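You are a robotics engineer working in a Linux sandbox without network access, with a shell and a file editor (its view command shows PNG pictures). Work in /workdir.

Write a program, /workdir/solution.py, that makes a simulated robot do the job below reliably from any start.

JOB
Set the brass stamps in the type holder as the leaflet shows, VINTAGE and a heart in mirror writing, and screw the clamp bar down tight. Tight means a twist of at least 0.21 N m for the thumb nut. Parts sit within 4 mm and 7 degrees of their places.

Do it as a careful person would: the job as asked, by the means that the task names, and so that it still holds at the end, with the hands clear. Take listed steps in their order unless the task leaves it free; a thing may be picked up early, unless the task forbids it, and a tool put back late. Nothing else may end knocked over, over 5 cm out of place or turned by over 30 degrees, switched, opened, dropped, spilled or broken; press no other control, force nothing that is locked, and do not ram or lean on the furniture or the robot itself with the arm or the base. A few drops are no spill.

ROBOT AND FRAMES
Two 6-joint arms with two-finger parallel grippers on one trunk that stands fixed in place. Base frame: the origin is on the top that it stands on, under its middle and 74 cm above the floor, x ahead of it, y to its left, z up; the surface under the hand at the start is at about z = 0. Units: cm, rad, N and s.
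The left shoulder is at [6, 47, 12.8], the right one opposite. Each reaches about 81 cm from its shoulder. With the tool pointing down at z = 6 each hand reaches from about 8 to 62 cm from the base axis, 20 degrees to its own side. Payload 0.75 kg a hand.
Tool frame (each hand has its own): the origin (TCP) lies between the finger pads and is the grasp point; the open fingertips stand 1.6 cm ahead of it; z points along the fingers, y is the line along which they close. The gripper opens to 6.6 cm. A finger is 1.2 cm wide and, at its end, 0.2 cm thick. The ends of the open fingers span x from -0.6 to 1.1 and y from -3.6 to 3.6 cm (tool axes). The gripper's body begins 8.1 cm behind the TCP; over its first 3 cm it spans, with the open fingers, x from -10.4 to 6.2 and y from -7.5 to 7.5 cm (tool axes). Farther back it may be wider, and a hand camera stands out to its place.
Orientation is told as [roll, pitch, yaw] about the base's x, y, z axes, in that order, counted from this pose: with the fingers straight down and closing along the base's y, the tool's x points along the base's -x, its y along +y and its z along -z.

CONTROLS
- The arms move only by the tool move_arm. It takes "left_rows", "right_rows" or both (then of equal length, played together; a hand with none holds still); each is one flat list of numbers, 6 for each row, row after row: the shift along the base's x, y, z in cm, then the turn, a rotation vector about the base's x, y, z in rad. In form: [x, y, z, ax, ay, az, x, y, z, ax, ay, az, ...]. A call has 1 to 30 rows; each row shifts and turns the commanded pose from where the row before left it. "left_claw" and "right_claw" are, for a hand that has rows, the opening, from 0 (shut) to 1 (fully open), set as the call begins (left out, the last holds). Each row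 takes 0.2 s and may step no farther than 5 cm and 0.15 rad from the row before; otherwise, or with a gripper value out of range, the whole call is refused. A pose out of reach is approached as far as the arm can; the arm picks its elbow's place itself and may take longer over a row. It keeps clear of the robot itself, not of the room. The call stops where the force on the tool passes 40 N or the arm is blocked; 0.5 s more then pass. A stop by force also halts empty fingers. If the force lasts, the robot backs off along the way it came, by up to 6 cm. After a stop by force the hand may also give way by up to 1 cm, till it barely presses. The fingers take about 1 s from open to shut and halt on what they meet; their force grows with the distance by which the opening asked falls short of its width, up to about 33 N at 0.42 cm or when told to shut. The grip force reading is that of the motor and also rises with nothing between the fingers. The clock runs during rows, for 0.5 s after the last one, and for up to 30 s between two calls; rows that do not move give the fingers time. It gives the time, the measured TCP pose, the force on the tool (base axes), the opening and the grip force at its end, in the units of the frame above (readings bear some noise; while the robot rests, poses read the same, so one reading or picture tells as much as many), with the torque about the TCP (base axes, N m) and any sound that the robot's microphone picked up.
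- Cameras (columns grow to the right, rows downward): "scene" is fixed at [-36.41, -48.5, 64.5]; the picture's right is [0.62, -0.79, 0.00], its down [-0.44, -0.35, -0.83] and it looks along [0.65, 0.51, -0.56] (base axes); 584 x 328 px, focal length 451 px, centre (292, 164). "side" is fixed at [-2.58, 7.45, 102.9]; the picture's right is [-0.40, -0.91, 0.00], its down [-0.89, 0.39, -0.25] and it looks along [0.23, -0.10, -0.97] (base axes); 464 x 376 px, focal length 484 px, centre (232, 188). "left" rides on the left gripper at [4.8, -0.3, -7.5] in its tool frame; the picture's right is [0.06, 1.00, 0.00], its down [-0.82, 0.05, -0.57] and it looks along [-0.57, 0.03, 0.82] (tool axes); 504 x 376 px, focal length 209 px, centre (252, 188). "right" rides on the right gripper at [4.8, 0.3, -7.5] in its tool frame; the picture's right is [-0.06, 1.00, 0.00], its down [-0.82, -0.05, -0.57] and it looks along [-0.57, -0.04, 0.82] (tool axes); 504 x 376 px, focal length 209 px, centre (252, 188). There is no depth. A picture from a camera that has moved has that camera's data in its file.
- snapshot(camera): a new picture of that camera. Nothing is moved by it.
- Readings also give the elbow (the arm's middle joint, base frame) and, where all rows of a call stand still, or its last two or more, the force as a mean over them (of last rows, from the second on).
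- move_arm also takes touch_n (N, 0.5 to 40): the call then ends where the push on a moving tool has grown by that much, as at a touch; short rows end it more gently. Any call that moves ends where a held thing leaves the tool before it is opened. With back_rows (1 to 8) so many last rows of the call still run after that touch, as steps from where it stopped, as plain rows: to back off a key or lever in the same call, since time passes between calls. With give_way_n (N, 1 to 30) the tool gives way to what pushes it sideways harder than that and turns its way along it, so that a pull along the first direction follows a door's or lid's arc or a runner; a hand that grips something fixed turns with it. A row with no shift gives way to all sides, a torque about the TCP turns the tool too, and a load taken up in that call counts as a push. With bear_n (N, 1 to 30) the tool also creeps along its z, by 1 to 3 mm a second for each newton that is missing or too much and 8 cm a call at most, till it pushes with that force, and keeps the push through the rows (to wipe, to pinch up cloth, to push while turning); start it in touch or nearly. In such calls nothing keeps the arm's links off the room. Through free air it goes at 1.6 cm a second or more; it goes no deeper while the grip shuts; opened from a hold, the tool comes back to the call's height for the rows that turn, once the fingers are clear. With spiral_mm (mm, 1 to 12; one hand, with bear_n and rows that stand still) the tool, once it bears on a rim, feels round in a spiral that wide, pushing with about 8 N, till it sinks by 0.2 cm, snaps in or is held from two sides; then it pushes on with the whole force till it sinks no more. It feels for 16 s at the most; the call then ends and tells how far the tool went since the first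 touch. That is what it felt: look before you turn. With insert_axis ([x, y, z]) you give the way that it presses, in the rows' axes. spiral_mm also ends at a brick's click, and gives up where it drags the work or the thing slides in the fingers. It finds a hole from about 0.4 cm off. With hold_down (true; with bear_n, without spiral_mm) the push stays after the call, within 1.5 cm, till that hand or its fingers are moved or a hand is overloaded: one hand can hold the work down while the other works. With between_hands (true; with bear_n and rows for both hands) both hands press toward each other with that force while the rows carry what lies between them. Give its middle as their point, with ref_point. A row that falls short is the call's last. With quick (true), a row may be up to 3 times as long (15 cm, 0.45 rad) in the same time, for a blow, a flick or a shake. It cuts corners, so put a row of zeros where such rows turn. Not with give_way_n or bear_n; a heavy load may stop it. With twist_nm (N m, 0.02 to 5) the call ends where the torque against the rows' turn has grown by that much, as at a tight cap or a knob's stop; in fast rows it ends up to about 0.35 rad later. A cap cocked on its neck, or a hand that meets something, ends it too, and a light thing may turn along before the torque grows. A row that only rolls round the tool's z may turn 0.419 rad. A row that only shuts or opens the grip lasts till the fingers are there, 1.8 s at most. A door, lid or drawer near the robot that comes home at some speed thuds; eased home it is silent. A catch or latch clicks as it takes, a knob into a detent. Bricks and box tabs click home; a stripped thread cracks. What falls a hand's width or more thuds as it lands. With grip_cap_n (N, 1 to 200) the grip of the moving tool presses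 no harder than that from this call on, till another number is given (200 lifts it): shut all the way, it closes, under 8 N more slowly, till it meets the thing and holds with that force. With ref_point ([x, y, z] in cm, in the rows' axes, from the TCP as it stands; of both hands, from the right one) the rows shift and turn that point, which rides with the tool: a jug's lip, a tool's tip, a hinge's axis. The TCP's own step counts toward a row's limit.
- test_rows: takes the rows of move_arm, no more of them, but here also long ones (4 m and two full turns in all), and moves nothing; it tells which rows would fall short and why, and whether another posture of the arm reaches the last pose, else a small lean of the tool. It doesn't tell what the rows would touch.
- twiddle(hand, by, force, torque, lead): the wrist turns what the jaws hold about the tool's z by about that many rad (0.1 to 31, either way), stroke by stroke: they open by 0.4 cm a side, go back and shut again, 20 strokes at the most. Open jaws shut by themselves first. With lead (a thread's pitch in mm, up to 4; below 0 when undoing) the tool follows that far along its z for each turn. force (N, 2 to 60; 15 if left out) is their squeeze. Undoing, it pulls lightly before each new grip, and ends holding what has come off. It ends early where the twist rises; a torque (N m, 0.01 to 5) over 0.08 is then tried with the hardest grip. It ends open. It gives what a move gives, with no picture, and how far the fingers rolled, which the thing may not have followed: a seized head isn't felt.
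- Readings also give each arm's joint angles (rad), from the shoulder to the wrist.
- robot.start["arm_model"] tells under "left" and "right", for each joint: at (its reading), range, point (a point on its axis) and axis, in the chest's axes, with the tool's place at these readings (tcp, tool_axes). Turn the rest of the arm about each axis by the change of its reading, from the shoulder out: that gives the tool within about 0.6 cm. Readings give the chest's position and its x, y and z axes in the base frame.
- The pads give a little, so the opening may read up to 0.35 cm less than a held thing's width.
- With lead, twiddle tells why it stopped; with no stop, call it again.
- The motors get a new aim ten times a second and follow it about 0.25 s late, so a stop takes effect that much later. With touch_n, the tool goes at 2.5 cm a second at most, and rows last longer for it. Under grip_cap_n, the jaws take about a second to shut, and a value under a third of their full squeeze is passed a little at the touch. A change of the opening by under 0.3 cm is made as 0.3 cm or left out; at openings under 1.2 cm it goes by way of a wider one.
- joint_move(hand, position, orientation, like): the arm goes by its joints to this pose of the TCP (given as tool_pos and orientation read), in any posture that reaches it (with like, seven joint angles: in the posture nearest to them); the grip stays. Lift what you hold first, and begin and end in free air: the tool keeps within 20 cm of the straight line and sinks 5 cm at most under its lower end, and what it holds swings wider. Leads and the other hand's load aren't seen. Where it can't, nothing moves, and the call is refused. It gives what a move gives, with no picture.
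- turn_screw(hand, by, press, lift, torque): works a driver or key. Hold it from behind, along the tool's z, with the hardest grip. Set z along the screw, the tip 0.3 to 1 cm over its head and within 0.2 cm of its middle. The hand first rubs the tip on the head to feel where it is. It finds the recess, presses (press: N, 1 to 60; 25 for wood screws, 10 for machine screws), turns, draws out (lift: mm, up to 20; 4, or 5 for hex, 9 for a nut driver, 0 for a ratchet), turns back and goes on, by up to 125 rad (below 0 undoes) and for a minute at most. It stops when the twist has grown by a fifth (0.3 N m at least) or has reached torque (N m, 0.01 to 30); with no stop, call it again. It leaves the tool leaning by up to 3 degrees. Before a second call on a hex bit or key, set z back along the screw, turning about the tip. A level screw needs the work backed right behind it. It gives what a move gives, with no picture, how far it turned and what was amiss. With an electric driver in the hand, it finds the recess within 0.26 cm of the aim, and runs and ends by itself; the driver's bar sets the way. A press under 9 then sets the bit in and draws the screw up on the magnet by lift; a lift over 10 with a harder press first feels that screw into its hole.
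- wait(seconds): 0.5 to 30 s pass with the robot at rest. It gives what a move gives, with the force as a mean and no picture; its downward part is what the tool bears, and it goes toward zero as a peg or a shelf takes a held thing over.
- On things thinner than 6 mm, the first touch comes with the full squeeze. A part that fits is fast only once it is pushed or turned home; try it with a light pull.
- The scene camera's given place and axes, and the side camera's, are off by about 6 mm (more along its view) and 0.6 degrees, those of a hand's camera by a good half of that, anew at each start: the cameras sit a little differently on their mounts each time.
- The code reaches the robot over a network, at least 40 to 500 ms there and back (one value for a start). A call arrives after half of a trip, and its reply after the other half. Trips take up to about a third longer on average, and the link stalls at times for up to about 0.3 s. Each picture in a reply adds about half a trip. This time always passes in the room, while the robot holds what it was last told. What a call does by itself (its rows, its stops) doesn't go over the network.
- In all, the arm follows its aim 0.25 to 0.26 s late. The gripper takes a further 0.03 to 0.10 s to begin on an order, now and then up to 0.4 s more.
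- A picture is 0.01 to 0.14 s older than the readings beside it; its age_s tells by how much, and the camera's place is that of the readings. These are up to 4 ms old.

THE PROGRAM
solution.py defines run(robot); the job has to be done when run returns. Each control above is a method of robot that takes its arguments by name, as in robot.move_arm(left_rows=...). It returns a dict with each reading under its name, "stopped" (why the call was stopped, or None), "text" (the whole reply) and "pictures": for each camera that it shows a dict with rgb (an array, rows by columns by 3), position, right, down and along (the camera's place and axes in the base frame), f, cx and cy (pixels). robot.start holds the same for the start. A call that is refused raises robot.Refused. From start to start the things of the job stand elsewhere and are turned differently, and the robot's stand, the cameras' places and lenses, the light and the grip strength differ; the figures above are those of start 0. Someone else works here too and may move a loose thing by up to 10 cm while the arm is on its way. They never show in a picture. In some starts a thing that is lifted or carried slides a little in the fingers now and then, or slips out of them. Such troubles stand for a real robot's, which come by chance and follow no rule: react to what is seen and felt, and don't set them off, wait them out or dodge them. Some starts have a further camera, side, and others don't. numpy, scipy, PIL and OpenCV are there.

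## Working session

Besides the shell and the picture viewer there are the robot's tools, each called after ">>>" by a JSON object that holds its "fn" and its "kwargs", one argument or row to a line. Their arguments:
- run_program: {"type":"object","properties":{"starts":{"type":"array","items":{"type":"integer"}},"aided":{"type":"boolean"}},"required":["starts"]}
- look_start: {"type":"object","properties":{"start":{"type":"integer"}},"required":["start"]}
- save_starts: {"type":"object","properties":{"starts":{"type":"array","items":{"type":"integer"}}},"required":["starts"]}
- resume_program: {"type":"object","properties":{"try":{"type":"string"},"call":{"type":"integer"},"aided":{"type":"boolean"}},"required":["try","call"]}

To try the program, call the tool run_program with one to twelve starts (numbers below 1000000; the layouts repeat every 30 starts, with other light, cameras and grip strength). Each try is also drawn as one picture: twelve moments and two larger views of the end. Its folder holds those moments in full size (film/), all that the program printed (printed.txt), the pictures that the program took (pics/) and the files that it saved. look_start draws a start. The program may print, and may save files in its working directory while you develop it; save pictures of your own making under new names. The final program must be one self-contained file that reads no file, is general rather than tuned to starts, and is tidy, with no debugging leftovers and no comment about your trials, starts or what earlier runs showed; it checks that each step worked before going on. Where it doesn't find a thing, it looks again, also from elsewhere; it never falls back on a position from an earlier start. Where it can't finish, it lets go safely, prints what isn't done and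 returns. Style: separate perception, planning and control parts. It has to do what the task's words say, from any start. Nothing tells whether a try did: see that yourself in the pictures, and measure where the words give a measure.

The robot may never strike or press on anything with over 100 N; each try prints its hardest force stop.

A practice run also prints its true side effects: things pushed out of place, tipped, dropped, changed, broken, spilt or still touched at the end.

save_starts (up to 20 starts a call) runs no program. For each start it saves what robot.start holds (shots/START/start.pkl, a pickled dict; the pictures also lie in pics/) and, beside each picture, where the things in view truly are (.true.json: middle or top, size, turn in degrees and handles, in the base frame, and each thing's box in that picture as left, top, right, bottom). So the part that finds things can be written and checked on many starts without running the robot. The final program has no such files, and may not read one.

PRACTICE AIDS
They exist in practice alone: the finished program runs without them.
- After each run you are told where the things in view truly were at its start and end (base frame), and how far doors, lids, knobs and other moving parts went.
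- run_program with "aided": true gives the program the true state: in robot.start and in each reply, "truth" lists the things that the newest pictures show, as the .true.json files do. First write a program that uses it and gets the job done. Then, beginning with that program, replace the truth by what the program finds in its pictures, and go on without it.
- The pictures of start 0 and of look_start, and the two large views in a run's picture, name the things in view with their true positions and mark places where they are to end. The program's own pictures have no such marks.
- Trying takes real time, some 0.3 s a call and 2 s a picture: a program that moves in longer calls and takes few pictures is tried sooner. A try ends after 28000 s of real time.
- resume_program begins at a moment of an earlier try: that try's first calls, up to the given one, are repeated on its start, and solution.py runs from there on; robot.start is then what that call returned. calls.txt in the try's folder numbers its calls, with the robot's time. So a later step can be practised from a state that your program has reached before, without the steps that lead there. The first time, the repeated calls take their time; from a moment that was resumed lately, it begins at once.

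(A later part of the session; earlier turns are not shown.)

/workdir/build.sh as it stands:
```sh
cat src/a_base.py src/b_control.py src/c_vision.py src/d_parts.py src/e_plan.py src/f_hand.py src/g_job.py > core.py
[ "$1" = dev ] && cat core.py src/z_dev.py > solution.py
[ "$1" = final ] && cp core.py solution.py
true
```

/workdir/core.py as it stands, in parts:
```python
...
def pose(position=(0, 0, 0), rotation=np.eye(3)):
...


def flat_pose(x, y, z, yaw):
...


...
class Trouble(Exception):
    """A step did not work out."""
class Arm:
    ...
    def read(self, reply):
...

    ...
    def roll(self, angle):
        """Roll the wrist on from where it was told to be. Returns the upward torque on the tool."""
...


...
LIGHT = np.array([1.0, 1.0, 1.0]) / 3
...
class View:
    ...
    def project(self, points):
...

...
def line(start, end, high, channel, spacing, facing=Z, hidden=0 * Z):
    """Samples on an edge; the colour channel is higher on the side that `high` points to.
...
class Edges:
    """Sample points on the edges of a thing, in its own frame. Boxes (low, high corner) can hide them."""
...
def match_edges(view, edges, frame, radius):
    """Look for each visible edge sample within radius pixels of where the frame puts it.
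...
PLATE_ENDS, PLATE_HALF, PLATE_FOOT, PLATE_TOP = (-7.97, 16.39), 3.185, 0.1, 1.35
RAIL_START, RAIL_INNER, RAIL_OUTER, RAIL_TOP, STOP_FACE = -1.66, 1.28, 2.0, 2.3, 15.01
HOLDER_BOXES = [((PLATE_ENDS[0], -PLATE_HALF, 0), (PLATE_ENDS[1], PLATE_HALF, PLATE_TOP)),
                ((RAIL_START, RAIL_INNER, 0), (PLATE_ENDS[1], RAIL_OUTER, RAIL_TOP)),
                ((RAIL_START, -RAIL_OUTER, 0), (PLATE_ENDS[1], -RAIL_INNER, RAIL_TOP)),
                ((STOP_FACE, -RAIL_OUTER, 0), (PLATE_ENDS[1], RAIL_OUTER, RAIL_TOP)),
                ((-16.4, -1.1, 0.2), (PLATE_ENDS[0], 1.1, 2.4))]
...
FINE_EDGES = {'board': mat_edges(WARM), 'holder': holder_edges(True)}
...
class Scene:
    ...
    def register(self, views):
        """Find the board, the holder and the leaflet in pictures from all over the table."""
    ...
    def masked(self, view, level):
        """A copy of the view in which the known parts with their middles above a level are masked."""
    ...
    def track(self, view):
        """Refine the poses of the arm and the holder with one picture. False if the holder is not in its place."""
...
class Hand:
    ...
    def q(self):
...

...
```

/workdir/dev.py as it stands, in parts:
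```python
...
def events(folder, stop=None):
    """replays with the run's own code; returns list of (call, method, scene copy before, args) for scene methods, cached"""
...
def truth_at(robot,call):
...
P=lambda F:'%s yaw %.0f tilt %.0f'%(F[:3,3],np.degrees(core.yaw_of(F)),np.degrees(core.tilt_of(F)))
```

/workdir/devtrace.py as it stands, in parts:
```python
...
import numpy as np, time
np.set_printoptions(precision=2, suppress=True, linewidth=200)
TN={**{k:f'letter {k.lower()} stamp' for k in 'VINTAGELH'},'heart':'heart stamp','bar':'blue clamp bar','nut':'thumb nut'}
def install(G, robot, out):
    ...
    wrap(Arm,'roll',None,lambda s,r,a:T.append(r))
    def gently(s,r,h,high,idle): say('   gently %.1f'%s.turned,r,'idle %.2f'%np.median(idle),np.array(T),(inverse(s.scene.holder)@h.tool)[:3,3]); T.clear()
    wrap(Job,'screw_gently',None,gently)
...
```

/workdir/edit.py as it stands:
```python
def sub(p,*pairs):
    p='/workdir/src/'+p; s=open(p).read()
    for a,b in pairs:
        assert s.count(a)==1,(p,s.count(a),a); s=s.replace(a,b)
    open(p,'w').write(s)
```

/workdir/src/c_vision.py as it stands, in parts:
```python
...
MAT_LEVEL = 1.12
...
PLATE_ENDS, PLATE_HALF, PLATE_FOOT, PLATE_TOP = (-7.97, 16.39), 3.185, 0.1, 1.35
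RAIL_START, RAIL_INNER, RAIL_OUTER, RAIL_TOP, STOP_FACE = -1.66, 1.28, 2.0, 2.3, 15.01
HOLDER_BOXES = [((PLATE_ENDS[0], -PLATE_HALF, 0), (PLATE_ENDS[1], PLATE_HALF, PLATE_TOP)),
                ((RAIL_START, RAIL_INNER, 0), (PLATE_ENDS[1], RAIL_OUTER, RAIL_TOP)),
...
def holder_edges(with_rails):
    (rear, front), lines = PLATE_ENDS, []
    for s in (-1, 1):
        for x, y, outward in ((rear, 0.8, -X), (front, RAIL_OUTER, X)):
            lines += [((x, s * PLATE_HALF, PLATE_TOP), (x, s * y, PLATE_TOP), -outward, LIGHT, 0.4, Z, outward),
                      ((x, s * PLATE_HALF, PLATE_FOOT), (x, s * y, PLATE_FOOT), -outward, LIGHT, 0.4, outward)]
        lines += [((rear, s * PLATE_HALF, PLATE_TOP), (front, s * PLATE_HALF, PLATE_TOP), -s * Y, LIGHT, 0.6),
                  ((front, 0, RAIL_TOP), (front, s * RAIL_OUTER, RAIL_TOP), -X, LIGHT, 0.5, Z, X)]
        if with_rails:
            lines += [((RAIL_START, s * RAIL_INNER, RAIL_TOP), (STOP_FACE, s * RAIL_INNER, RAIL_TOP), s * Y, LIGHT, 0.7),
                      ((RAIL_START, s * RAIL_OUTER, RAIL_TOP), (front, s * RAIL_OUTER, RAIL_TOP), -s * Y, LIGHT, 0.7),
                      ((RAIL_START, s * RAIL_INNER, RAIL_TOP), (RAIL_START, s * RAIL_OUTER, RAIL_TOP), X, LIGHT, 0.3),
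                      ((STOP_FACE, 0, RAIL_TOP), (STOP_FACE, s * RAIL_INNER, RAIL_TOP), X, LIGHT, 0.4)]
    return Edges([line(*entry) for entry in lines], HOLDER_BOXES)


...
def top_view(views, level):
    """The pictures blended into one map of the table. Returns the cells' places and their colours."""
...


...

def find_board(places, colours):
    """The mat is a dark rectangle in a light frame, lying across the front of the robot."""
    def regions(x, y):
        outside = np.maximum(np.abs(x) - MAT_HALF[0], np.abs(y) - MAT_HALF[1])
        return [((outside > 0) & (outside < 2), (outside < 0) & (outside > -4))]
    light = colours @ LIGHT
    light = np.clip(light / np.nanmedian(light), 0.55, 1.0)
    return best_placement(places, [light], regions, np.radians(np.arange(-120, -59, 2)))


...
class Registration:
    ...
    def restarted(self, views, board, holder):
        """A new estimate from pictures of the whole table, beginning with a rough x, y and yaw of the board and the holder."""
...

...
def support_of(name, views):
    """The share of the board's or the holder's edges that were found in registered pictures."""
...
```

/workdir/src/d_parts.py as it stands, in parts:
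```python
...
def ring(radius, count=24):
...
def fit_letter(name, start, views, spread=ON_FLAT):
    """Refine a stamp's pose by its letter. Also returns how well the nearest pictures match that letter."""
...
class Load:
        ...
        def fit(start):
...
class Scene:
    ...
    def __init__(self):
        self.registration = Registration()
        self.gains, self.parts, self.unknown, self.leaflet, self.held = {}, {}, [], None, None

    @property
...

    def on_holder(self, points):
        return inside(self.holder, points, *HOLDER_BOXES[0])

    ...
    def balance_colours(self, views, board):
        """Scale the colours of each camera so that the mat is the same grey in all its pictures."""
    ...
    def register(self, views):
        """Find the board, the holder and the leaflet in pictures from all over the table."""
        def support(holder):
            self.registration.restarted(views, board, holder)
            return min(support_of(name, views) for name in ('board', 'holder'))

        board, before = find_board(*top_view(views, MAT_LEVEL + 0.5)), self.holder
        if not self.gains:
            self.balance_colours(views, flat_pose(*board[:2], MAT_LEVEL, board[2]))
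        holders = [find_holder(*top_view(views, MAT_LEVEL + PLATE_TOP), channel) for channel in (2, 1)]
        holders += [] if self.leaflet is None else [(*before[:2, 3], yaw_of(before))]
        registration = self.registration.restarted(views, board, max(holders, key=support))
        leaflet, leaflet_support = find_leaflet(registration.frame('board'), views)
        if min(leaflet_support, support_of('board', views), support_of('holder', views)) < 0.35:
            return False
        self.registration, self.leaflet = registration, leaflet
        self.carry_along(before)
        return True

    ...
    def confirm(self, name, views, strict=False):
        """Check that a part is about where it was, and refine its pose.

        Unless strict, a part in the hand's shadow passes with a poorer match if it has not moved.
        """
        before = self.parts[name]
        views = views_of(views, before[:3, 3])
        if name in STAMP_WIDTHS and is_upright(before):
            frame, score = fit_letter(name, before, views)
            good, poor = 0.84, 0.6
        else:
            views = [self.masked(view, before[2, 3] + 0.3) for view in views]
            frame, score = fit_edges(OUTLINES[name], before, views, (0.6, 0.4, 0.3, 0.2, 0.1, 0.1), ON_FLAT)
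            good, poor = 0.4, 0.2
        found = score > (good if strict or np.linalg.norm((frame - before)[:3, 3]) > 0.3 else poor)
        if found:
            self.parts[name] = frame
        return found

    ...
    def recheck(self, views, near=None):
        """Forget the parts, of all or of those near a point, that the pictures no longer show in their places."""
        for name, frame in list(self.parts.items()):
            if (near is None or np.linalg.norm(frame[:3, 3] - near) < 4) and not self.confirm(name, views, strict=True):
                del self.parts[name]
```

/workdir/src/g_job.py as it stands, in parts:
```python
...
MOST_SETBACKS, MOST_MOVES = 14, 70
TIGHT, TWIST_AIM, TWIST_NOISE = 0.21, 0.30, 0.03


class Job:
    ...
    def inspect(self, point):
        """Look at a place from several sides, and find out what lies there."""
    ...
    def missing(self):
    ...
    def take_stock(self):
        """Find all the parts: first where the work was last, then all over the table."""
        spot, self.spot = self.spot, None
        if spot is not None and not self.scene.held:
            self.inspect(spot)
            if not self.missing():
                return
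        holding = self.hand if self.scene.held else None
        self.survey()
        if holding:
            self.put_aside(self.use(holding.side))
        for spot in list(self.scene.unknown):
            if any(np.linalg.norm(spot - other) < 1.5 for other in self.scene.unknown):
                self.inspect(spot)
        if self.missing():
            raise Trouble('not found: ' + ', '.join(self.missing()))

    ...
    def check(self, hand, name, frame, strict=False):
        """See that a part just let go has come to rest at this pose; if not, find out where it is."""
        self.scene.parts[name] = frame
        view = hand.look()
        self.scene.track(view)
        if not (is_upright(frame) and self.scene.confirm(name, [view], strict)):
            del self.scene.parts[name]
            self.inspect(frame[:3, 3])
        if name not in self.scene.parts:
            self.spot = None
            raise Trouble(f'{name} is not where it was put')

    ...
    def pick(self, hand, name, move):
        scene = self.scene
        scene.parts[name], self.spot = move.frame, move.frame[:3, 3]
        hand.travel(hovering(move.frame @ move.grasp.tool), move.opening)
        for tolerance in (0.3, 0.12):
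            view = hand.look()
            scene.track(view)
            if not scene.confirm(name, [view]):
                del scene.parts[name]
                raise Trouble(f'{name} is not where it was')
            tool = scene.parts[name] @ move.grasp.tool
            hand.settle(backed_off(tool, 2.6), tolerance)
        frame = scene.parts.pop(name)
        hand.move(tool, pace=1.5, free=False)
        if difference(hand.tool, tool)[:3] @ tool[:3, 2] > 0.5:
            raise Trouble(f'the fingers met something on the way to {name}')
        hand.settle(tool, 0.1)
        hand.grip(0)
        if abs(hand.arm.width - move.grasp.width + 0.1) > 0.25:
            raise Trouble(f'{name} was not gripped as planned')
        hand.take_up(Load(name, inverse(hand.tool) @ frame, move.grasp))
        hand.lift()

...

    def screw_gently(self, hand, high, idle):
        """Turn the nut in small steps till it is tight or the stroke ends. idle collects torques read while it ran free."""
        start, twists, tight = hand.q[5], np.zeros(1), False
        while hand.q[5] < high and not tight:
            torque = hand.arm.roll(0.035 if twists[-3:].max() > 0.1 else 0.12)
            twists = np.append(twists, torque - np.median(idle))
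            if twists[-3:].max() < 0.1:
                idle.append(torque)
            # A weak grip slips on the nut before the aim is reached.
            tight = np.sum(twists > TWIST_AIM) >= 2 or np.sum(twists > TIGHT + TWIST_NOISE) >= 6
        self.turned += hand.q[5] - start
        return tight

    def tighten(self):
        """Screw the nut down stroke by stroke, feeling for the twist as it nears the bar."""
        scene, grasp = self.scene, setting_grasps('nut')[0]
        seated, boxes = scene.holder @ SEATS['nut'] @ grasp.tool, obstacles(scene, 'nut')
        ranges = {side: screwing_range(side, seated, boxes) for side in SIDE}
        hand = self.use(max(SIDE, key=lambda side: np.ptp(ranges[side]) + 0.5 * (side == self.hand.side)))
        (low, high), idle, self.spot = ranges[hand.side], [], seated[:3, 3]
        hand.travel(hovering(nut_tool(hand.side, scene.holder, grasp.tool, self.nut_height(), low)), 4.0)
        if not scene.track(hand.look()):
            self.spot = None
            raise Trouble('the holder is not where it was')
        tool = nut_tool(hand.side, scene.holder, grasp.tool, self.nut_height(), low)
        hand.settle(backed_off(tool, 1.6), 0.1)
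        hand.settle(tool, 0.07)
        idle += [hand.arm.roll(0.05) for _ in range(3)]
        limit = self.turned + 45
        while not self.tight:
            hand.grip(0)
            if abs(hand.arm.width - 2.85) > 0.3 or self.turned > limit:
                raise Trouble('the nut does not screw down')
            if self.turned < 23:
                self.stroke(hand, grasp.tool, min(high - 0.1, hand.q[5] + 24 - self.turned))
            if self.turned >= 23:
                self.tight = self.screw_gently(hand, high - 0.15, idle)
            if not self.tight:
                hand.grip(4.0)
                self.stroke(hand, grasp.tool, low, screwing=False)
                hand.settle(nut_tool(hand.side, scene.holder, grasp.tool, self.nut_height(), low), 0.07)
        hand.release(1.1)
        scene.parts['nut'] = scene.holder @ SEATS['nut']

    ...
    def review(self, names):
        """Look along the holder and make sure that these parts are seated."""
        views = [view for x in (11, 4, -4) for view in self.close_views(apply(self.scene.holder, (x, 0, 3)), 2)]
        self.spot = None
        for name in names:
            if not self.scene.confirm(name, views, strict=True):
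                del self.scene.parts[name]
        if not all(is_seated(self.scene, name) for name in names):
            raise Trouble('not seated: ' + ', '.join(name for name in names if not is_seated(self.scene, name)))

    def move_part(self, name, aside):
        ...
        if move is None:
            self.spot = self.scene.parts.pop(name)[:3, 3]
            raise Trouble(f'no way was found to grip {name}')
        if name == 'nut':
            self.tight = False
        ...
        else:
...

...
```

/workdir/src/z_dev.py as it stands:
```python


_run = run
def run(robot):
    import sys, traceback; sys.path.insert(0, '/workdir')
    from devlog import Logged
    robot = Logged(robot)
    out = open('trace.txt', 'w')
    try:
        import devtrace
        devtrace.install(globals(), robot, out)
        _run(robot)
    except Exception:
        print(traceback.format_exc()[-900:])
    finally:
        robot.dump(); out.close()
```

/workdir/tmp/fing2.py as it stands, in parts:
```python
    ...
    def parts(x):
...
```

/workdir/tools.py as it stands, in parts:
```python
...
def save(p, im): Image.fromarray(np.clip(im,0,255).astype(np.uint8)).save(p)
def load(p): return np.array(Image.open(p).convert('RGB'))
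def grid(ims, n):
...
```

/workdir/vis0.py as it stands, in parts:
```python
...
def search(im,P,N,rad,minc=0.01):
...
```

```bash
cd /workdir && cat > tmp/ed1.py <<'E'
from edit import sub
sub('c_vision.py',
('''def find_board(places, colours):
    """The mat is a dark rectangle in a light frame, lying across the front of the robot."""''',
'''def find_board(places, colours, band):
    """The mat lies across the front of the robot, and a band inside its edge is darker than one outside."""'''),
('''[((outside > 0) & (outside < 2), (outside < 0) & (outside > -4))]''','''[((outside > 0) & (outside < band), (outside < 0) & (outside > -band))]'''))
sub('d_parts.py',
('''        def support(holder):
            self.registration.restarted(views, board, holder)
            return min(support_of(name, views) for name in ('board', 'holder'))

        board, before = find_board(*top_view(views, MAT_LEVEL + 0.5)), self.holder
        if not self.gains:
            self.balance_colours(views, flat_pose(*board[:2], MAT_LEVEL, board[2]))
''','''        def support(rough):
            self.registration.restarted(views, *rough)
            return support_of('board', views) * support_of('holder', views)

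        boards, before = [find_board(*top_view(views, MAT_LEVEL + 0.5), band) for band in (4, 2, 14)], self.holder
        if not self.gains:
            self.balance_colours(views, flat_pose(*boards[0][:2], MAT_LEVEL, boards[0][2]))
'''),
('''self.registration.restarted(views, board, max(holders, key=support))''','''self.registration.restarted(views, *max(itertools.product(boards, holders), key=support))'''),
('''        self.gains, self.parts, self.unknown, self.leaflet, self.held = {}, {}, [], None, None
''','''        self.gains, self.parts, self.last_seen = {}, {}, {}
        self.unknown, self.leaflet, self.held = [], None, None
'''),
('''    def on_holder(self, points):''','''    def forget(self, name):
        self.last_seen[name] = self.parts.pop(name)[:3, 3]

    def on_holder(self, points):'''),
('''            frame, score = fit_letter(name, before, views)
            good, poor = 0.84, 0.6
''','''            frame, score = fit_letter(name, before, views)
            good, poor = 0.84, 0.6
            if score < good:
                fits = [fit_letter(name, before @ pose((*shift, 0)), views) for shift in ring(0.3, 8)]
                frame, score = max([(frame, score)] + [fit for fit in fits if fit[1] > score + 0.05], key=lambda fit: fit[1])
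'''),
('''and not self.confirm(name, views, strict=True):
                del self.parts[name]''','''and not self.confirm(name, views, strict=True):
                self.forget(name)'''))
sub('g_job.py',
('''                self.inspect(spot)
        if self.missing():
            raise Trouble('not found''','''                self.inspect(spot)
        for name, spot in list(self.scene.last_seen.items()):
            if name in self.missing():
                self.inspect(spot)
        if self.missing():
            raise Trouble('not found'''),
('''            del self.scene.parts[name]
            self.inspect(frame[:3, 3])''','''            self.scene.forget(name)
            self.inspect(frame[:3, 3])'''),
('''                del scene.parts[name]
                raise''','''                scene.forget(name)
                raise'''),
('''        for name in names:
            if not self.scene.confirm(name, views, strict=True):
                del self.scene.parts[name]
''','''        for name in [name for name in names if not self.scene.confirm(name, views, strict=True)]:
            if name in self.scene.parts:
                self.inspect(self.scene.parts[name][:3, 3])
'''),
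('''            self.spot = self.scene.parts.pop(name)[:3, 3]
''','''            self.spot = self.scene.parts[name][:3, 3]
            self.scene.forget(name)
'''))
E
./py tmp/ed1.py && sh build.sh dev && grep -B6 -A12 '!!!! Setback' runs/019_start123/trace.txt runs/019_start136/trace.txt -h | grep -v "in hand\|lined\|lower" | cut -c1-200; grep -h gently runs/019*/trace.txt | grep True | cut -c1-330
```

```text
 163    release [12.39  0.03  2.76] yaw -0 tilt 1 F [2.3, 7.6, -1.5]
 166    check I [12.6   0.02  2.53] yaw -0 tilt 0 | true [12.37 -0.01] z 2.58 yaw 0 tilt 0
 166 PICK N right [ 39.48 -34.03   2.28] yaw -1 tilt 0 lean 0 open 4.0 cost 0.0 -> seat
 168       confirm N False [0. 0. 0.] 0.00
 168 !!!! Setback: N is not where it was
 177 inspected [ 39.48 -34.03   2.28] sought [] unknown []
 177 PICK N right [ 34.53 -29.49   2.29] yaw 1 tilt 0 lean 0 open 4.0 cost 0.0 -> seat
 184    held [0.15 0.   1.47] want [0.22 0.   1.6 ] w 2.1 f 33.3
 198    release [11.06 -0.02  2.65] yaw -0 tilt 1 F [2.8, 6.2, -1.4]
 201    check N [11.08 -0.01  2.53] yaw 0 tilt 0 | true [10.87 -0.06] z 2.58 yaw 179 tilt 0
 202 PICK T left [37.37 12.81  2.29] yaw -11 tilt 0 lean 0 open 4.0 cost 0.0 -> seat
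 209    held [ 0.17 -0.    1.56] want [0.17 0.   1.6 ] w 2.1 f 33.0
--
  89 inspected [47.56 -6.74  1.39] sought ['T', 'A', 'bar'] unknown [[23.0, 16.0], [45.0, -30.0], [43.0, -0.0]]
  89       [46.16 -7.19  2.28] yaw -107 tilt 0 | V [ 8.01 14.98  1.16] yaw -17 tilt 0 | true [ 7.7 15.1] z 1.18 yaw -17 tilt 0
  98 inspected [ 45.2  -29.97   1.82] sought ['T', 'bar'] unknown [[23.0, 16.0], [43.0, -0.0]]
  98       [ 44.53 -30.28   2.29] yaw 31 tilt 0 | A [30.88 13.37  1.17] yaw 120 tilt 0 | true [30.8 13.4] z 1.18 yaw 121 tilt 0
 105 inspected [42.52 -0.03  1.82] sought ['bar'] unknown [[23.0, 16.0]]
 105       [41.91 -0.39  2.29] yaw -13 tilt 0 | T [ 0.97 10.99  1.17] yaw 77 tilt 0 | true [ 1.  10.9] z 1.18 yaw 77 tilt 0
 105 !!!! Setback: not found: bar
 105 survey
 155       confirm nut True [-0.02 -0.09 -0.06] 0.68
 155       confirm A False [0. 0. 0.] 0.89
 155 survey done: holder [30.98  0.57  1.12] yaw -90 tilt 0 sought ['A', 'bar'] unknown [[25.0, 18.0], [45.0, -30.0]]
 165 inspected [24.73 18.38  1.82] sought ['A'] unknown [[45.0, -30.0]]
 165       [24.43 18.1   1.65] yaw -125 tilt 0 | bar [-17.62  -6.43   0.53] yaw -36 tilt 0 | true [-17.6  -6.4] z 0.48 yaw -36 tilt 0
 175 inspected [ 45.16 -30.06   1.82] sought [] unknown []
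 175       [ 44.49 -30.3    2.27] yaw 31 tilt 0 | A [30.88 13.35  1.15] yaw 120 tilt 0 | true [30.8 13.4] z 1.18 yaw 121 tilt 0
 175 PICK V right [46.13 -7.06  2.31] yaw -107 tilt 0 lean 20 open 3.8 cost 0.8 -> [15.    0.    1.15] yaw -17 tilt 0
 182    held [0.26 0.   1.01] want [0.27 0.   1.2 ] w 1.92 f 22.8
 184       track True {'board': (30, 42), 'holder': (60, 60)} [ 0.13 -0.01 -0.01]
 523    gently 30.0 True idle 0.09 [0.06 0.09 0.09 0.09 0.08 0.08 0.09 0.09 0.08 0.13 0.12 0.08 0.11 0.11 0.07 0.09 0.09 0.12 0.1  0.11 0.11 0.12 0.17 0.19 0.26 0.35 0.37 0.41 0.42] [-5.47  0.03  4.2 ]
 440    gently 30.0 True idle 0.08 [0.08 0.04 0.05 0.07 0.03 0.06 0.08 0.05 0.09 0.04 0.09 0.07 0.06 0.1  0.09 0.09 0.07 0.07 0.05 0.07 0.11 0.07 0.16 0.06 0.32 0.35 0.36 0.4  0.4 ] [-5.53  0.02  4.15]
 432    gently 30.1 True idle 0.07 [0.1  0.08 0.08 0.03 0.08 0.08 0.06 0.06 0.07 0.06 0.05 0.06 0.04 0.08 0.09 0.08 0.04 0.07 0.02 0.05 0.08 0.11 0.08 0.11 0.06 0.25 0.26 0.3  0.34 0.39 0.43] [-5.41  0.08  4.16]
 541    gently 30.7 True idle 0.07 [ 0.09  0.08  0.07  0.05  0.07  0.06  0.12  0.07  0.06  0.07  0.04  0.07  0.08  0.08  0.09  0.04  0.07  0.05  0.05  0.05  0.07  0.07  0.15  0.25  0.26  0.28  0.38  0.34  0.32  0.32  0.27  0.1   0.06
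 434    gently 29.8 True idle 0.09 [0.11 0.03 0.12 0.08 0.08 0.1  0.09 0.12 0.07 0.08 0.09 0.11 0.09 0.1  0.1  0.05 0.06 0.06 0.14 0.14 0.12 0.14 0.27 0.3  0.36 0.45 0.53] [-5.52  0.    4.25]
 496    gently 29.9 True idle 0.08 [0.05 0.07 0.07 0.1  0.06 0.08 0.04 0.11 0.05 0.08 0.09 0.07 0.08 0.11 0.03 0.09 0.09 0.07 0.09 0.13 0.11 0.08 0.09 0.18 0.35 0.41 0.43] [-5.37  0.06  4.1 ]
```

```bash
cd /workdir && tail -32 runs/019_start136/trace.txt | cut -c1-250; ./py tmp/calls.py runs/019_start136 515 544 | cut -c1-130; ./py - <<'E'
import pickle
st,log,_=pickle.load(open('runs/019_start136/log.pkl','rb'))
print(log[525][2]['text'][:1500])
import re,glob
for f in glob.glob('runs/01[589]*/log.pkl'):
    st,log,_=pickle.load(open(f,'rb'))
    s=[(i,e[2].get('sound') or e[2].get('sounds')) for i,e in enumerate(log) if re.search('crack|thud|click|sound|heard',e[2]['text'])]
    print(f[5:-8],s,max(max(e[2].get('left_grasp_force',0),e[2].get('right_grasp_force',0)) for e in log))
E
```

```text
 414    check bar [-3.97 -0.    1.88] yaw 1 tilt 0 | true [-4.  0.] z 1.88 yaw 0 tilt 0
 414 PICK nut left [31.79 21.37  1.75] yaw -45 tilt 0 lean 0 open 4.8 cost 0.1 -> seat
 416       confirm nut True [-0.07 -0.02 -0.14] 0.81
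 418       confirm nut True [-0.03 -0.01 -0.15] 0.75
 422    held [ 0.01 -0.    1.29] want [0.  0.  1.3] w 2.88 f 22.9
 424       in hand True fit [-0.08  0.14  1.59] sup 0.78  
 427       in hand True fit [-0.02  0.05  1.61] sup 0.80  
 429    lined [ 0.    0.03 -0.01]
 432    stroke 5.4 Tz 0.09 w 2.88 [-5.47  0.04  4.78] F [-2.2, 2.2, -1.6]
 432    release [-5.51 -0.04  3.4 ] yaw -120 tilt 0 F [-2.2, 2.2, -1.6]
 435       confirm nut True [-0.01 -0.05 -0.15] 0.80
 435    check nut [-5.45 -0.01  3.47] yaw -8 tilt 0 | true [-5.5  0. ] z 3.48 yaw -9 tilt 0
 448    stroke 10.7 Tz 0.09 w 2.83 [-5.52 -0.05  4.3 ] F [1.0, -2.2, 2.6]
 455    stroke 16.1 Tz 0.05 w 2.83 [-5.51 -0.06  4.39] F [0.0, -0.7, 0.7]
 462    stroke 21.5 Tz 0.06 w 2.9 [-5.51 -0.08  4.31] F [-0.1, 0.5, 6.0]
 468    stroke 24.0 Tz 0.03 w 2.9 [-5.38  0.06  4.25] F [-0.3, 0.7, 0.2]
 492    gently 26.9 False idle 0.07 [0.06 0.06 0.04 0.04 0.1  0.09 0.04 0.07 0.07 0.07 0.07 0.08 0.09 0.03 0.07 0.05 0.07 0.08 0.04 0.06 0.05 0.12 0.09 0.09 0.08 0.07 0.02] [-5.47 -0.04  4.22]
 541    gently 30.7 True idle 0.07 [ 0.09  0.08  0.07  0.05  0.07  0.06  0.12  0.07  0.06  0.07  0.04  0.07  0.08  0.08  0.09  0.04  0.07  0.05  0.05  0.05  0.07  0.07  0.15  0.25  0.26  0.28  0.38  0.34  0.32  0.32  0.27  0.1   0.06
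  0.14  0.21  0.3   0.33  0.2  -0.04 -0.03  0.05  0.    0.44] [-6.38  0.48  4.21]
 561       confirm bar True [0.04 0.   0.01] 0.63
 561       confirm nut True [-0.03 -0.03 -0.06] 0.53
 561    review V [14.04  0.2   2.58] yaw 0 tilt 0 | true [13.9  0. ] z 2.58 yaw 0 tilt 0
 561    review I [12.42  0.03  2.58] yaw -0 tilt 0 | true [12.3 -0.1] z 2.58 yaw 180 tilt 0
 561    review N [10.92  0.14  2.63] yaw -0 tilt 0 | true [10.8  0. ] z 2.58 yaw 0 tilt 0
 561    review T [9.16 0.05 2.61] yaw 1 tilt 0 | true [ 9.  -0.1] z 2.58 yaw 0 tilt 0
 561    review A [7.22 0.09 2.65] yaw -0 tilt 0 | true [7.1 0. ] z 2.58 yaw 0 tilt 0
 561    review G [4.95 0.06 2.64] yaw -1 tilt 0 | true [4.9 0. ] z 2.58 yaw 0 tilt 0
 561    review E [3.06 0.02 2.61] yaw 0 tilt 0 | true [3. 0.] z 2.58 yaw 0 tilt 0
 561    review heart [1.02 0.05 2.59] yaw 1 tilt 0 | true [0.9 0. ] z 2.58 yaw 0 tilt 0
 561    review bar [-3.97  0.04  1.88] yaw 1 tilt 0 | true [-4.1  0. ] z 1.88 yaw 0 tilt 0
 561    review nut [-5.47 -0.03  2.99] yaw -3 tilt 0 | true [-5.5  0. ] z 2.98 yaw 35 tilt 0
 563 !!!! Done: the line is set and the clamp is tight.
515 l 3 [ 0.    0.    0.    0.   -0.01 -0.12]  -> [30.81  5.72  5.38] [-0.04 -0.01 -0.31] F [3.2, -4.8, 0.5] w 2.83 
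516 l 3 [ 0.    0.    0.    0.   -0.01 -0.12]  -> [30.81  5.71  5.38] [-0.04 -0.01 -0.43] F [2.0, -4.8, 0.1] w 2.83 
517 l 3 [ 0.    0.    0.    0.   -0.01 -0.12]  -> [30.8   5.71  5.38] [-0.04 -0.02 -0.56] F [3.2, -4.8, 0.4] w 2.83 
518 l 3 [ 0.    0.    0.    0.   -0.01 -0.12]  -> [30.79  5.7   5.38] [-0.04 -0.02 -0.68] F [3.6, -4.5, -0.3] w 2.83 
519 l 3 [ 0.    0.    0.    0.   -0.01 -0.12]  -> [30.79  5.7   5.37] [-0.04 -0.03 -0.79] F [3.2, -3.8, 0.1] w 2.83 
520 l 3 [ 0.    0.    0.    0.   -0.01 -0.12]  -> [30.78  5.7   5.37] [-0.03 -0.03 -0.91] F [2.0, -3.9, -0.2] w 2.83 
521 l 3 [ 0.    0.    0.    0.   -0.01 -0.12]  -> [30.78  5.69  5.37] [-0.03 -0.03 -1.02] F [2.5, -4.9, 0.6] w 2.83 
522 l 3 [ 0.    0.    0.    0.   -0.01 -0.12]  -> [30.76  5.73  5.37] [-0.03 -0.04 -1.15] F [2.4, -4.7, -0.5] w 2.83 
523 l 3 [ 0.    0.    0.    0.   -0.   -0.03]  -> [30.75  5.75  5.37] [-0.03 -0.03 -1.18] F [1.8, -3.4, -0.1] w 2.83 
524 l 3 [ 0.    0.    0.    0.   -0.   -0.03]  -> [30.74  5.78  5.36] [-0.03 -0.03 -1.21] F [0.8, -2.0, -0.1] w 2.83 
525 l 3 [ 0.    0.    0.    0.   -0.   -0.03]  -> [30.73  5.8   5.36] [-0.02 -0.04 -1.25] F [1.9, -4.2, 0.6] w 2.86 
526 l 3 [ 0.    0.    0.    0.   -0.   -0.03]  -> [30.72  5.82  5.36] [-0.02 -0.04 -1.28] F [2.0, -2.7, 1.0] w 2.86 
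527 l 3 [ 0.    0.    0.    0.   -0.   -0.03]  -> [30.71  5.86  5.36] [-0.02 -0.04 -1.31] F [2.4, -4.5, 0.2] w 2.88 
528 l 3 [ 0.    0.    0.    0.   -0.   -0.03]  -> [30.7   5.92  5.38] [-0.02 -0.04 -1.35] F [1.9, -2.6, 0.1] w 2.88 
529 l 3 [ 0.    0.    0.    0.   -0.   -0.03]  -> [30.69  5.96  5.38] [-0.02 -0.04 -1.38] F [2.7, -2.3, 0.2] w 2.88 
530 l 3 [ 0.    0.    0.    0.   -0.   -0.03]  -> [30.73  6.04  5.35] [-0.02 -0.03 -1.43] F [1.0, 0.0, -1.1] w 2.88 
531 l 3 [ 0.    0.    0.    0.   -0.   -0.03]  -> [30.74  6.08  5.35] [-0.02 -0.03 -1.46] F [-0.4, 0.3, 1.2] w 2.86 
532 l 3 [ 0.    0.    0.    0.   -0.   -0.03]  -> [30.74  6.14  5.37] [-0.01 -0.03 -1.5 ] F [0.9, 0.5, 0.6] w 2.83 
533 l 3 [ 0.    0.    0.    0.   -0.01 -0.12]  -> [30.79  6.31  5.36] [-0.02 -0.03 -1.62] F [1.2, 0.7, 2.4] w 2.78 
534 l 3 [ 0.    0.    0.    0.   -0.   -0.03]  -> [30.8   6.34  5.36] [-0.02 -0.03 -1.64] F [0.8, 1.4, 1.7] w 2.78 
535 l 3 [ 0.    0.    0.    0.   -0.   -0.03]  -> [30.83  6.37  5.37] [-0.01 -0.03 -1.68] F [0.8, 2.4, 3.4] w 2.78 
536 l 3 [ 0.    0.    0.    0.   -0.   -0.03]  -> [30.87  6.45  5.36] [-0.01 -0.03 -1.72] F [1.2, 2.1, 2.7] w 2.74 
537 l 3 [ 0.    0.    0.    0.   -0.   -0.03]  -> [30.92  6.5   5.35] [-0.01 -0.02 -1.76] F [0.3, 3.8, 1.2] w 2.66 
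538 l 3 [ 0.    0.    0.    0.   -0.   -0.03]  -> [30.94  6.53  5.34] [-0.01 -0.02 -1.79] F [0.5, 3.1, 3.6] w 2.62 
539 l 3 [ 0.    0.    0.    0.   -0.   -0.03]  -> [30.99  6.57  5.34] [-0.01 -0.02 -1.83] F [0.0, 4.6, 3.2] w 2.57 
540 l 3 [ 0.    0.    0.    0.   -0.01 -0.12]  -> [31.17  6.67  5.35] [-0.01 -0.02 -1.94] F [1.1, 3.7, 1.2] w 2.45 
541 l 3 [ 0.    0.    0.    0.   -0.01 -0.12]  -> [31.23  6.66  5.35] [-0.   -0.03 -2.04] F [-0.4, 4.0, 0.0] w 2.47 
542 l 2 [0. 0. 0. 0. 0. 0.] claw 3.6 -> [30.7   6.07  5.45] [ 0.   -0.04 -2.07] F [-0.8, 1.5, -0.8] w 3.58 
543 l 4 [-0.07  0.24  5.41 -0.01  0.   -0.  ]  -> [30.55  6.18 10.32] [-0.   -0.04 -2.08] F [-0.6, -1.8, -1.9] w 3.58 
544 l 24 [-4.25 39.86  8.21  0.02  0.06  2.08]  -> [26.27 45.42 19.71] [-0.03 -0.02 -0.01] F [-0.1, -0.3, -2.4] w 3.58 
clock: 849.3
left_tool_pos: [30.72, 5.82, 5.36]
left_orientation: [-0.024, -0.035, -1.281]
left_wrist_force: [2.0, -2.7, 1.0]
left_mean force: [1.78, -2.68, 0.23]
left_torque: [0.0, 0.01, 0.34]
left_width: 2.86
left_grasp_force: 23.5
left_joint angles: [1.018, 0.497, 0.0, 1.449, 0.035, 1.169, -0.278]
left_elbow: [16.3, 30.41, 36.31]
right_tool_pos: [25.56, -45.44, 20.2]
right_orientation: [0.049, -0.003, -0.009]
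right_wrist_force: [1.1, 0.4, -1.1]
right_mean force: [0.59, 0.68, -1.47]
right_torque: [-0.03, -0.05, -0.07]
right_width: 6.6
right_grasp_force: 0.1
right_joint angles: [0.031, -0.545, 0.0, 2.162, 0.049, 1.52, 0.037]
right_elbow: [-4.5, -47.31, 41.51]
left joints allow a turn about the tool's z of: [2.618, -3.316]
chest position: [-0.02, 0.01, 12.81]
chest axes: [[1.0, 0.0, 0.0], [0.0, 1.0, 0.0], [0.0, 0.0, 1.0]]
019_start123 [] 33.9
015_start71 [] 33.8
015_start64 [] 25.8
018_start91 [] 33.6
018_start97 [] 33.8
019_start137 [] 33.7
019_start91 [] 33.5
018_start99 [] 23.8
018_start117 [] 0.3
015_start65 [] 33.9
018_start111 [] 33.7
015_start68 [] 28.7
018_start96 [] 33.7
015_start72 [] 28.6
015_start80 [] 31.0
015_start83 [] 25.8
019_start134 [] 28.0
019_start117 [] 0.3
018_start92 [] 26.8
019_start130 [] 29.7
019_start138 [] 33.7
018_start90 [] 33.7
015_start75 [] 27.8
018_start119 [] 31.9
018_start103 [] 29.7
019_start136 [] 23.7
```

```bash
cd /workdir && cat > tmp/ed2.py <<'E'
from edit import sub
import re
s=open('src/g_job.py').read()
a=s.index('    def screw_gently('); b=s.index('    def tighten(')
s=s[:a]+'''    def screw_gently(self, hand, high, idle):
        """Turn the nut in small steps till the twist is high enough, the fingers slip or the stroke ends.

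        Returns the highest mean twist of three steps. idle collects the torques read while the nut runs free.
        """
        start, twists, means = hand.q[5], [0.0, 0.0], [0.0]
        while hand.q[5] < high and means[-1] < TWIST_AIMS[0]:
            torque = hand.arm.roll(0.035 if max(twists[-3:]) > SNUG else 0.12)
            twists.append(torque - np.median(idle))
            means.append(np.mean(twists[-3:]))
            if max(twists[-3:]) < SNUG:
                idle.append(torque)
            if max(means) > max(SNUG, *means[-3:]):
                break
        self.turned += hand.q[5] - start
        return max(means)

'''+s[b:]
open('src/g_job.py','w').write(s)
sub('g_job.py',
('TIGHT, TWIST_AIM, TWIST_NOISE = 0.21, 0.30, 0.03\n','''# Twists in N m. Each time the fingers slip on the nut, less margin over TIGHT is asked for.
SNUG, TIGHT = 0.1, 0.21
TWIST_AIMS = TIGHT + np.array([0.08, 0.05, 0.04, 0.03, 0.02, 0.02])
'''),
('''        limit = self.turned + 45
''','''        limit, slips = self.turned + 45, 0
'''),
('''self.turned > limit:''','''self.turned > limit or slips == len(TWIST_AIMS) - 1:'''),
('''                self.tight = self.screw_gently(hand, high - 0.15, idle)
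''','''                twist = self.screw_gently(hand, high - 0.15, idle)
                slips += int(twist > SNUG and hand.q[5] < high - 0.15)
                self.tight = twist >= TWIST_AIMS[slips]
'''))
E
./py tmp/ed2.py && sed -i "s/say('   gently %.1f'%s.turned,r,/say('   gently %.1f'%s.turned,'%.3f'%r,/" devtrace.py && sed -i 's/linewidth=200/linewidth=900/' devtrace.py && sh build.sh dev && ./py -c "import core" && cat > tmp/f4.py <<'E'
from dev import *
for c,m,sc,a,k,r in pickle.load(open('tmp/e91.pkl','rb')):
    if m=='confirm' and c==367: F=sc.parts[a[0]]; print(a[0],r,sc.confirm(*a,**k),(sc.parts[a[0]]-F)[:3,3])
E
./py tmp/f4.py; rm tmp/e91.pkl
```

```text
V True True [-0.02  0.23  0.03]
I False True [0.03 0.27 0.04]
N True True [-0.    0.05  0.06]
T True True [0.04 0.05 0.04]
A True True [0.01 0.04 0.07]
G True True [ 0.04 -0.02  0.05]
E True True [0.03 0.07 0.05]
heart True True [0.04 0.04 0.04]
```

```bash
cd /workdir && cat > tmp/f5.py <<'E'
import re,glob,sys,numpy as np,collections
np.set_printoptions(precision=2,suppress=True,linewidth=200)
D=collections.defaultdict(list)
for f in sorted(glob.glob(sys.argv[1]+'/trace.txt')):
    for l in open(f):
        m=re.match(r' *(\d+) +(check|review) (\w+) \[(.*?)\] yaw (\S+) tilt \S+ \| true \[(.*?)\] z (\S+) yaw (\S+)',l)
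        if m:
            a=np.array(m[4].split(),float); t=np.array(m[6].split(),float)
            if abs(t[1])<.5: D[m[2],m[3]].append((*(a[:2]-t),f[5:-10]+':'+m[1]))
for k,v in sorted(D.items()):
    e=np.array([x[:2] for x in v]); i=np.abs(e).max(1).argmax()
    print(k,len(v),'mean',e.mean(0),'sd',e.std(0),'worst',e[i],v[i][2])
E
./py tmp/f5.py 'runs/01[589]*'
```

```text
('check', 'A') 25 mean [0.   0.02] sd [0.04 0.06] worst [0.   0.17] 015_start71:291
('check', 'E') 24 mean [ 0.03 -0.01] sd [0.05 0.03] worst [0.12 0.01] 018_start97:354
('check', 'G') 24 mean [ 0.01 -0.01] sd [0.05 0.04] worst [-0.11 -0.02] 018_start91:264
('check', 'I') 25 mean [ 0.13 -0.01] sd [0.11 0.07] worst [0.27 0.01] 018_start103:153
('check', 'N') 24 mean [ 0.12 -0.01] sd [0.08 0.06] worst [0.28 0.09] 018_start97:165
('check', 'T') 25 mean [0.06 0.02] sd [0.05 0.06] worst [0.15 0.09] 019_start123:220
('check', 'V') 24 mean [ 0.1 -0. ] sd [0.12 0.07] worst [0.28 0.06] 018_start97:117
('check', 'bar') 22 mean [ 0.01 -0.  ] sd [0.07 0.05] worst [-0.13  0.05] 018_start119:374
('check', 'heart') 24 mean [ 0.01 -0.02] sd [0.05 0.04] worst [ 0.11 -0.07] 018_start97:371
('check', 'nut') 22 mean [ 0.01 -0.01] sd [0.05 0.04] worst [ 0.12 -0.02] 018_start97:440
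('review', 'A') 50 mean [-0.    0.03] sd [0.05 0.06] worst [-0.17 -0.02] 015_start80:368
('review', 'E') 50 mean [0.01 0.  ] sd [0.05 0.04] worst [-0.13 -0.04] 015_start80:368
('review', 'G') 50 mean [-0.02  0.01] sd [0.05 0.05] worst [-0.21 -0.04] 015_start80:368
('review', 'I') 50 mean [0.03 0.03] sd [0.07 0.08] worst [-0.01  0.23] 018_start99:415
('review', 'N') 50 mean [0.01 0.02] sd [0.06 0.06] worst [-0.06  0.18] 018_start99:415
('review', 'T') 50 mean [0.03 0.03] sd [0.06 0.07] worst [0.21 0.12] 019_start134:451
('review', 'V') 50 mean [0.05 0.03] sd [0.06 0.08] worst [0.21 0.03] 019_start134:451
('review', 'bar') 22 mean [0.04 0.02] sd [0.06 0.05] worst [0.16 0.02] 019_start134:451
('review', 'heart') 50 mean [-0.01 -0.02] sd [0.06 0.04] worst [-0.21 -0.05] 015_start80:368
('review', 'nut') 22 mean [0.01 0.  ] sd [0.04 0.04] worst [0.05 0.12] 015_start65:608
```

```bash
cd /workdir && cat > tmp/f6.py <<'E'
from dev import *
ev,robot=events('runs/019_start123',167)
ims=[]
for c,m,sc,a,k,r in ev:
    if m=='track' and c>=155:
        v=a[0]; H0=sc.holder; sc.track(v); T=truth_at(robot,c)['type holder']
        print(c,v.support,P(H0),P(sc.holder),T['centre'],sc.registration.x[9:18]*100)
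        im=np.clip(cv2.resize(v.rgb*1.3,None,fx=1.5,fy=1.5),0,255).astype(np.uint8)
        bare=sc.masked(v,0)
        for n in('holder','board'):
            pts,slope,off,cnt=core.match_edges(bare,core.FINE_EDGES[n],sc.registration.frame(n),3)
            for p,o in zip(v.project(pts),off): cv2.circle(im,tuple(((p+.5)*1.5-.5).round().astype(int)),1,(0,255,0) if abs(o)<1 else (255,0,0),-1)
        ims.append(im)
save('tmp/a.png',grid(ims[-4:],2))
E
./py tmp/f6.py
```

```text
157 {'board': (40, 42), 'holder': (67, 67)} [25.84  6.17  1.12] yaw -96 tilt 0 [25.8   6.17  1.12] yaw -96 tilt 0 [26.2, 6.2, 2.6] [ 0.82  0.84 -0.64 -2.74  2.53 -3.71 -0.18 -0.54 -0.14]
160 {'board': (36, 36), 'holder': (51, 52)} [25.8   6.17  1.12] yaw -96 tilt 0 [25.81  6.21  1.12] yaw -96 tilt 0 [26.2, 6.2, 2.6] [ 0.8   0.84 -0.65 -2.75  2.54 -3.71 -0.18 -0.54 -0.16]
166 {'board': (46, 46), 'holder': (80, 83)} [25.81  6.21  1.12] yaw -96 tilt 0 [25.82  6.32  1.12] yaw -96 tilt 0 [26.2, 6.2, 2.6] [ 0.81  0.84 -0.65 -2.74  2.57 -3.72 -0.18 -0.56 -0.17]
```

View /workdir/tmp/a.png

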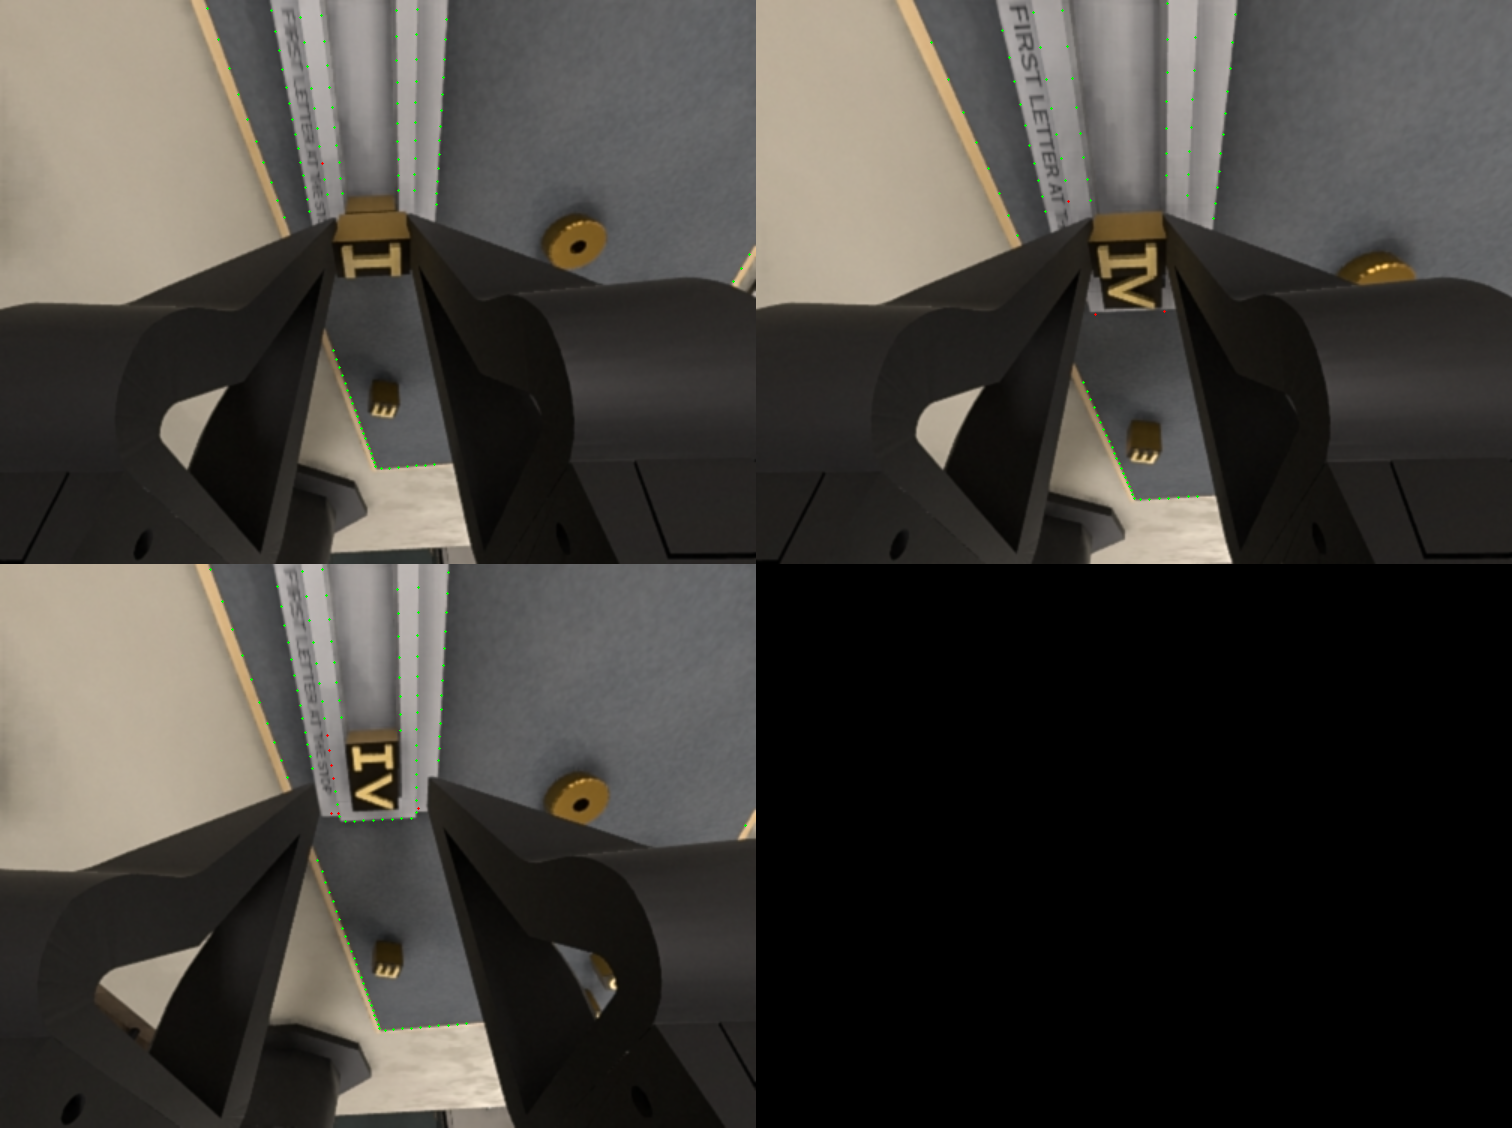

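```bash
cd /workdir && cat > tmp/f7.py <<'E'
from dev import *
from core import *
import glob
rear,front=PLATE_ENDS
named={'stop far top':[line((front,-2,RAIL_TOP),(front,2,RAIL_TOP),-X,LIGHT,0.3,Z,X)],
 'stop face top':[line((STOP_FACE,-1.2,RAIL_TOP),(STOP_FACE,1.2,RAIL_TOP),X,LIGHT,0.3)],
 'plate front top':[line((front,s*3.1,PLATE_TOP),(front,s*2.1,PLATE_TOP),-X,LIGHT,0.2,Z,X) for s in(-1,1)],
 'plate front foot':[line((front,3.1,PLATE_FOOT),(front,-3.1,PLATE_FOOT),-X,LIGHT,0.3,X)],
 'plate rear top':[line((rear,s*3.1,PLATE_TOP),(rear,s*1.1,PLATE_TOP),X,LIGHT,0.2,Z,-X) for s in(-1,1)],
 'plate rear foot':[line((rear,s*3.1,PLATE_FOOT),(rear,s*1.1,PLATE_FOOT),X,LIGHT,0.2,-X) for s in(-1,1)],
 'rail start':[line((RAIL_START,s*1.3,RAIL_TOP),(RAIL_START,s*2,RAIL_TOP),X,LIGHT,0.2) for s in(-1,1)]}
rows={k:[] for k in named}
def add(v,H):
    for k,l in named.items():
        p,s,o,n=match_edges(v,Edges(l,HOLDER_BOXES),H,4)
        if len(o)>=5:
            sl=s.mean(0)@H[:3,:3]; rows[k].append((sl[0],sl[2],np.median(o)))
for f in sorted(glob.glob('tmp/surv/*.pkl')):
    sc,views,T=pickle.load(open(f,'rb'))
    for v in views: v.rgb=v.rgb.astype(np.float32)
    sc.gains={'left':1}
    assert sc.register(views)
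    for v in views: add(v,sc.holder)
for k,r in rows.items():
    r=np.array(r); w=np.ones(len(r))
    for _ in range(8):
        d=np.linalg.lstsq(r[:,:2]*w[:,None],r[:,2]*w,rcond=None)[0]; e=r[:,2]-r[:,:2]@d; w=1/np.sqrt(.1+e*e)
    print(k,len(r),'dx,dz',d,'mad',np.median(np.abs(e)).round(2))
    a=np.degrees(np.arctan(r[:,1]/r[:,0]))
    print('    ',[(lo,round(float(np.median((r[:,2]/r[:,0])[(a>=lo)&(a<lo+20)])),2),int(((a>=lo)&(a<lo+20)).sum())) for lo in range(-80,80,20) if ((a>=lo)&(a<lo+20)).any()])
E
./py tmp/f7.py
```

```text
stop far top 49 dx,dz [-0.18  0.07] mad 0.29
     [(-20, 0.06, 3), (0, -0.16, 12), (20, -0.14, 14), (40, -0.1, 13), (60, 0.04, 7)]
stop face top 67 dx,dz [0.02 0.01] mad 0.2
     [(-60, 0.02, 6), (-40, 0.03, 9), (-20, -0.0, 5), (0, 0.0, 14), (20, 0.06, 12), (40, 0.04, 14), (60, 0.08, 7)]
plate front top 46 dx,dz [0.01 0.08] mad 0.19
     [(-20, 0.01, 3), (0, 0.03, 11), (20, 0.05, 15), (40, 0.1, 10), (60, 0.34, 7)]
plate front foot 25 dx,dz [0.02 0.04] mad 0.11
     [(-60, -0.04, 4), (-40, -0.0, 18), (-20, 0.01, 3)]
plate rear top 54 dx,dz [0.01 0.04] mad 0.17
     [(-80, -0.25, 8), (-60, -0.05, 15), (-40, -0.0, 13), (-20, -0.0, 18)]
plate rear foot 28 dx,dz [ 0.05 -0.05] mad 0.22
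     [(0, 0.08, 10), (20, 0.01, 11), (40, 0.05, 7)]
rail start 39 dx,dz [0.   0.02] mad 0.1
     [(-40, -0.01, 11), (-20, -0.0, 4), (0, 0.0, 11), (20, 0.0, 7), (40, 0.05, 6)]
```

```bash
cd /workdir && ./py - <<'E'
from edit import sub
sub('c_vision.py',
('RAIL_START, RAIL_INNER, RAIL_OUTER, RAIL_TOP, STOP_FACE = -1.66, 1.28, 2.0, 2.3, 15.01\n','RAIL_START, RAIL_INNER, RAIL_OUTER, RAIL_TOP = -1.66, 1.28, 2.0, 2.3\nSTOP_FACE, STOP_END = 15.01, 16.24\n'),
('((front, 0, RAIL_TOP), (front, s * RAIL_OUTER, RAIL_TOP), -X','((STOP_END, 0, RAIL_TOP), (STOP_END, s * RAIL_OUTER, RAIL_TOP), -X'),
('(RAIL_START, s * RAIL_OUTER, RAIL_TOP), (front, s * RAIL_OUTER','(RAIL_START, s * RAIL_OUTER, RAIL_TOP), (STOP_END, s * RAIL_OUTER'))
E
sh build.sh dev && ./py -c "import core"
```

```text
(no output)
```

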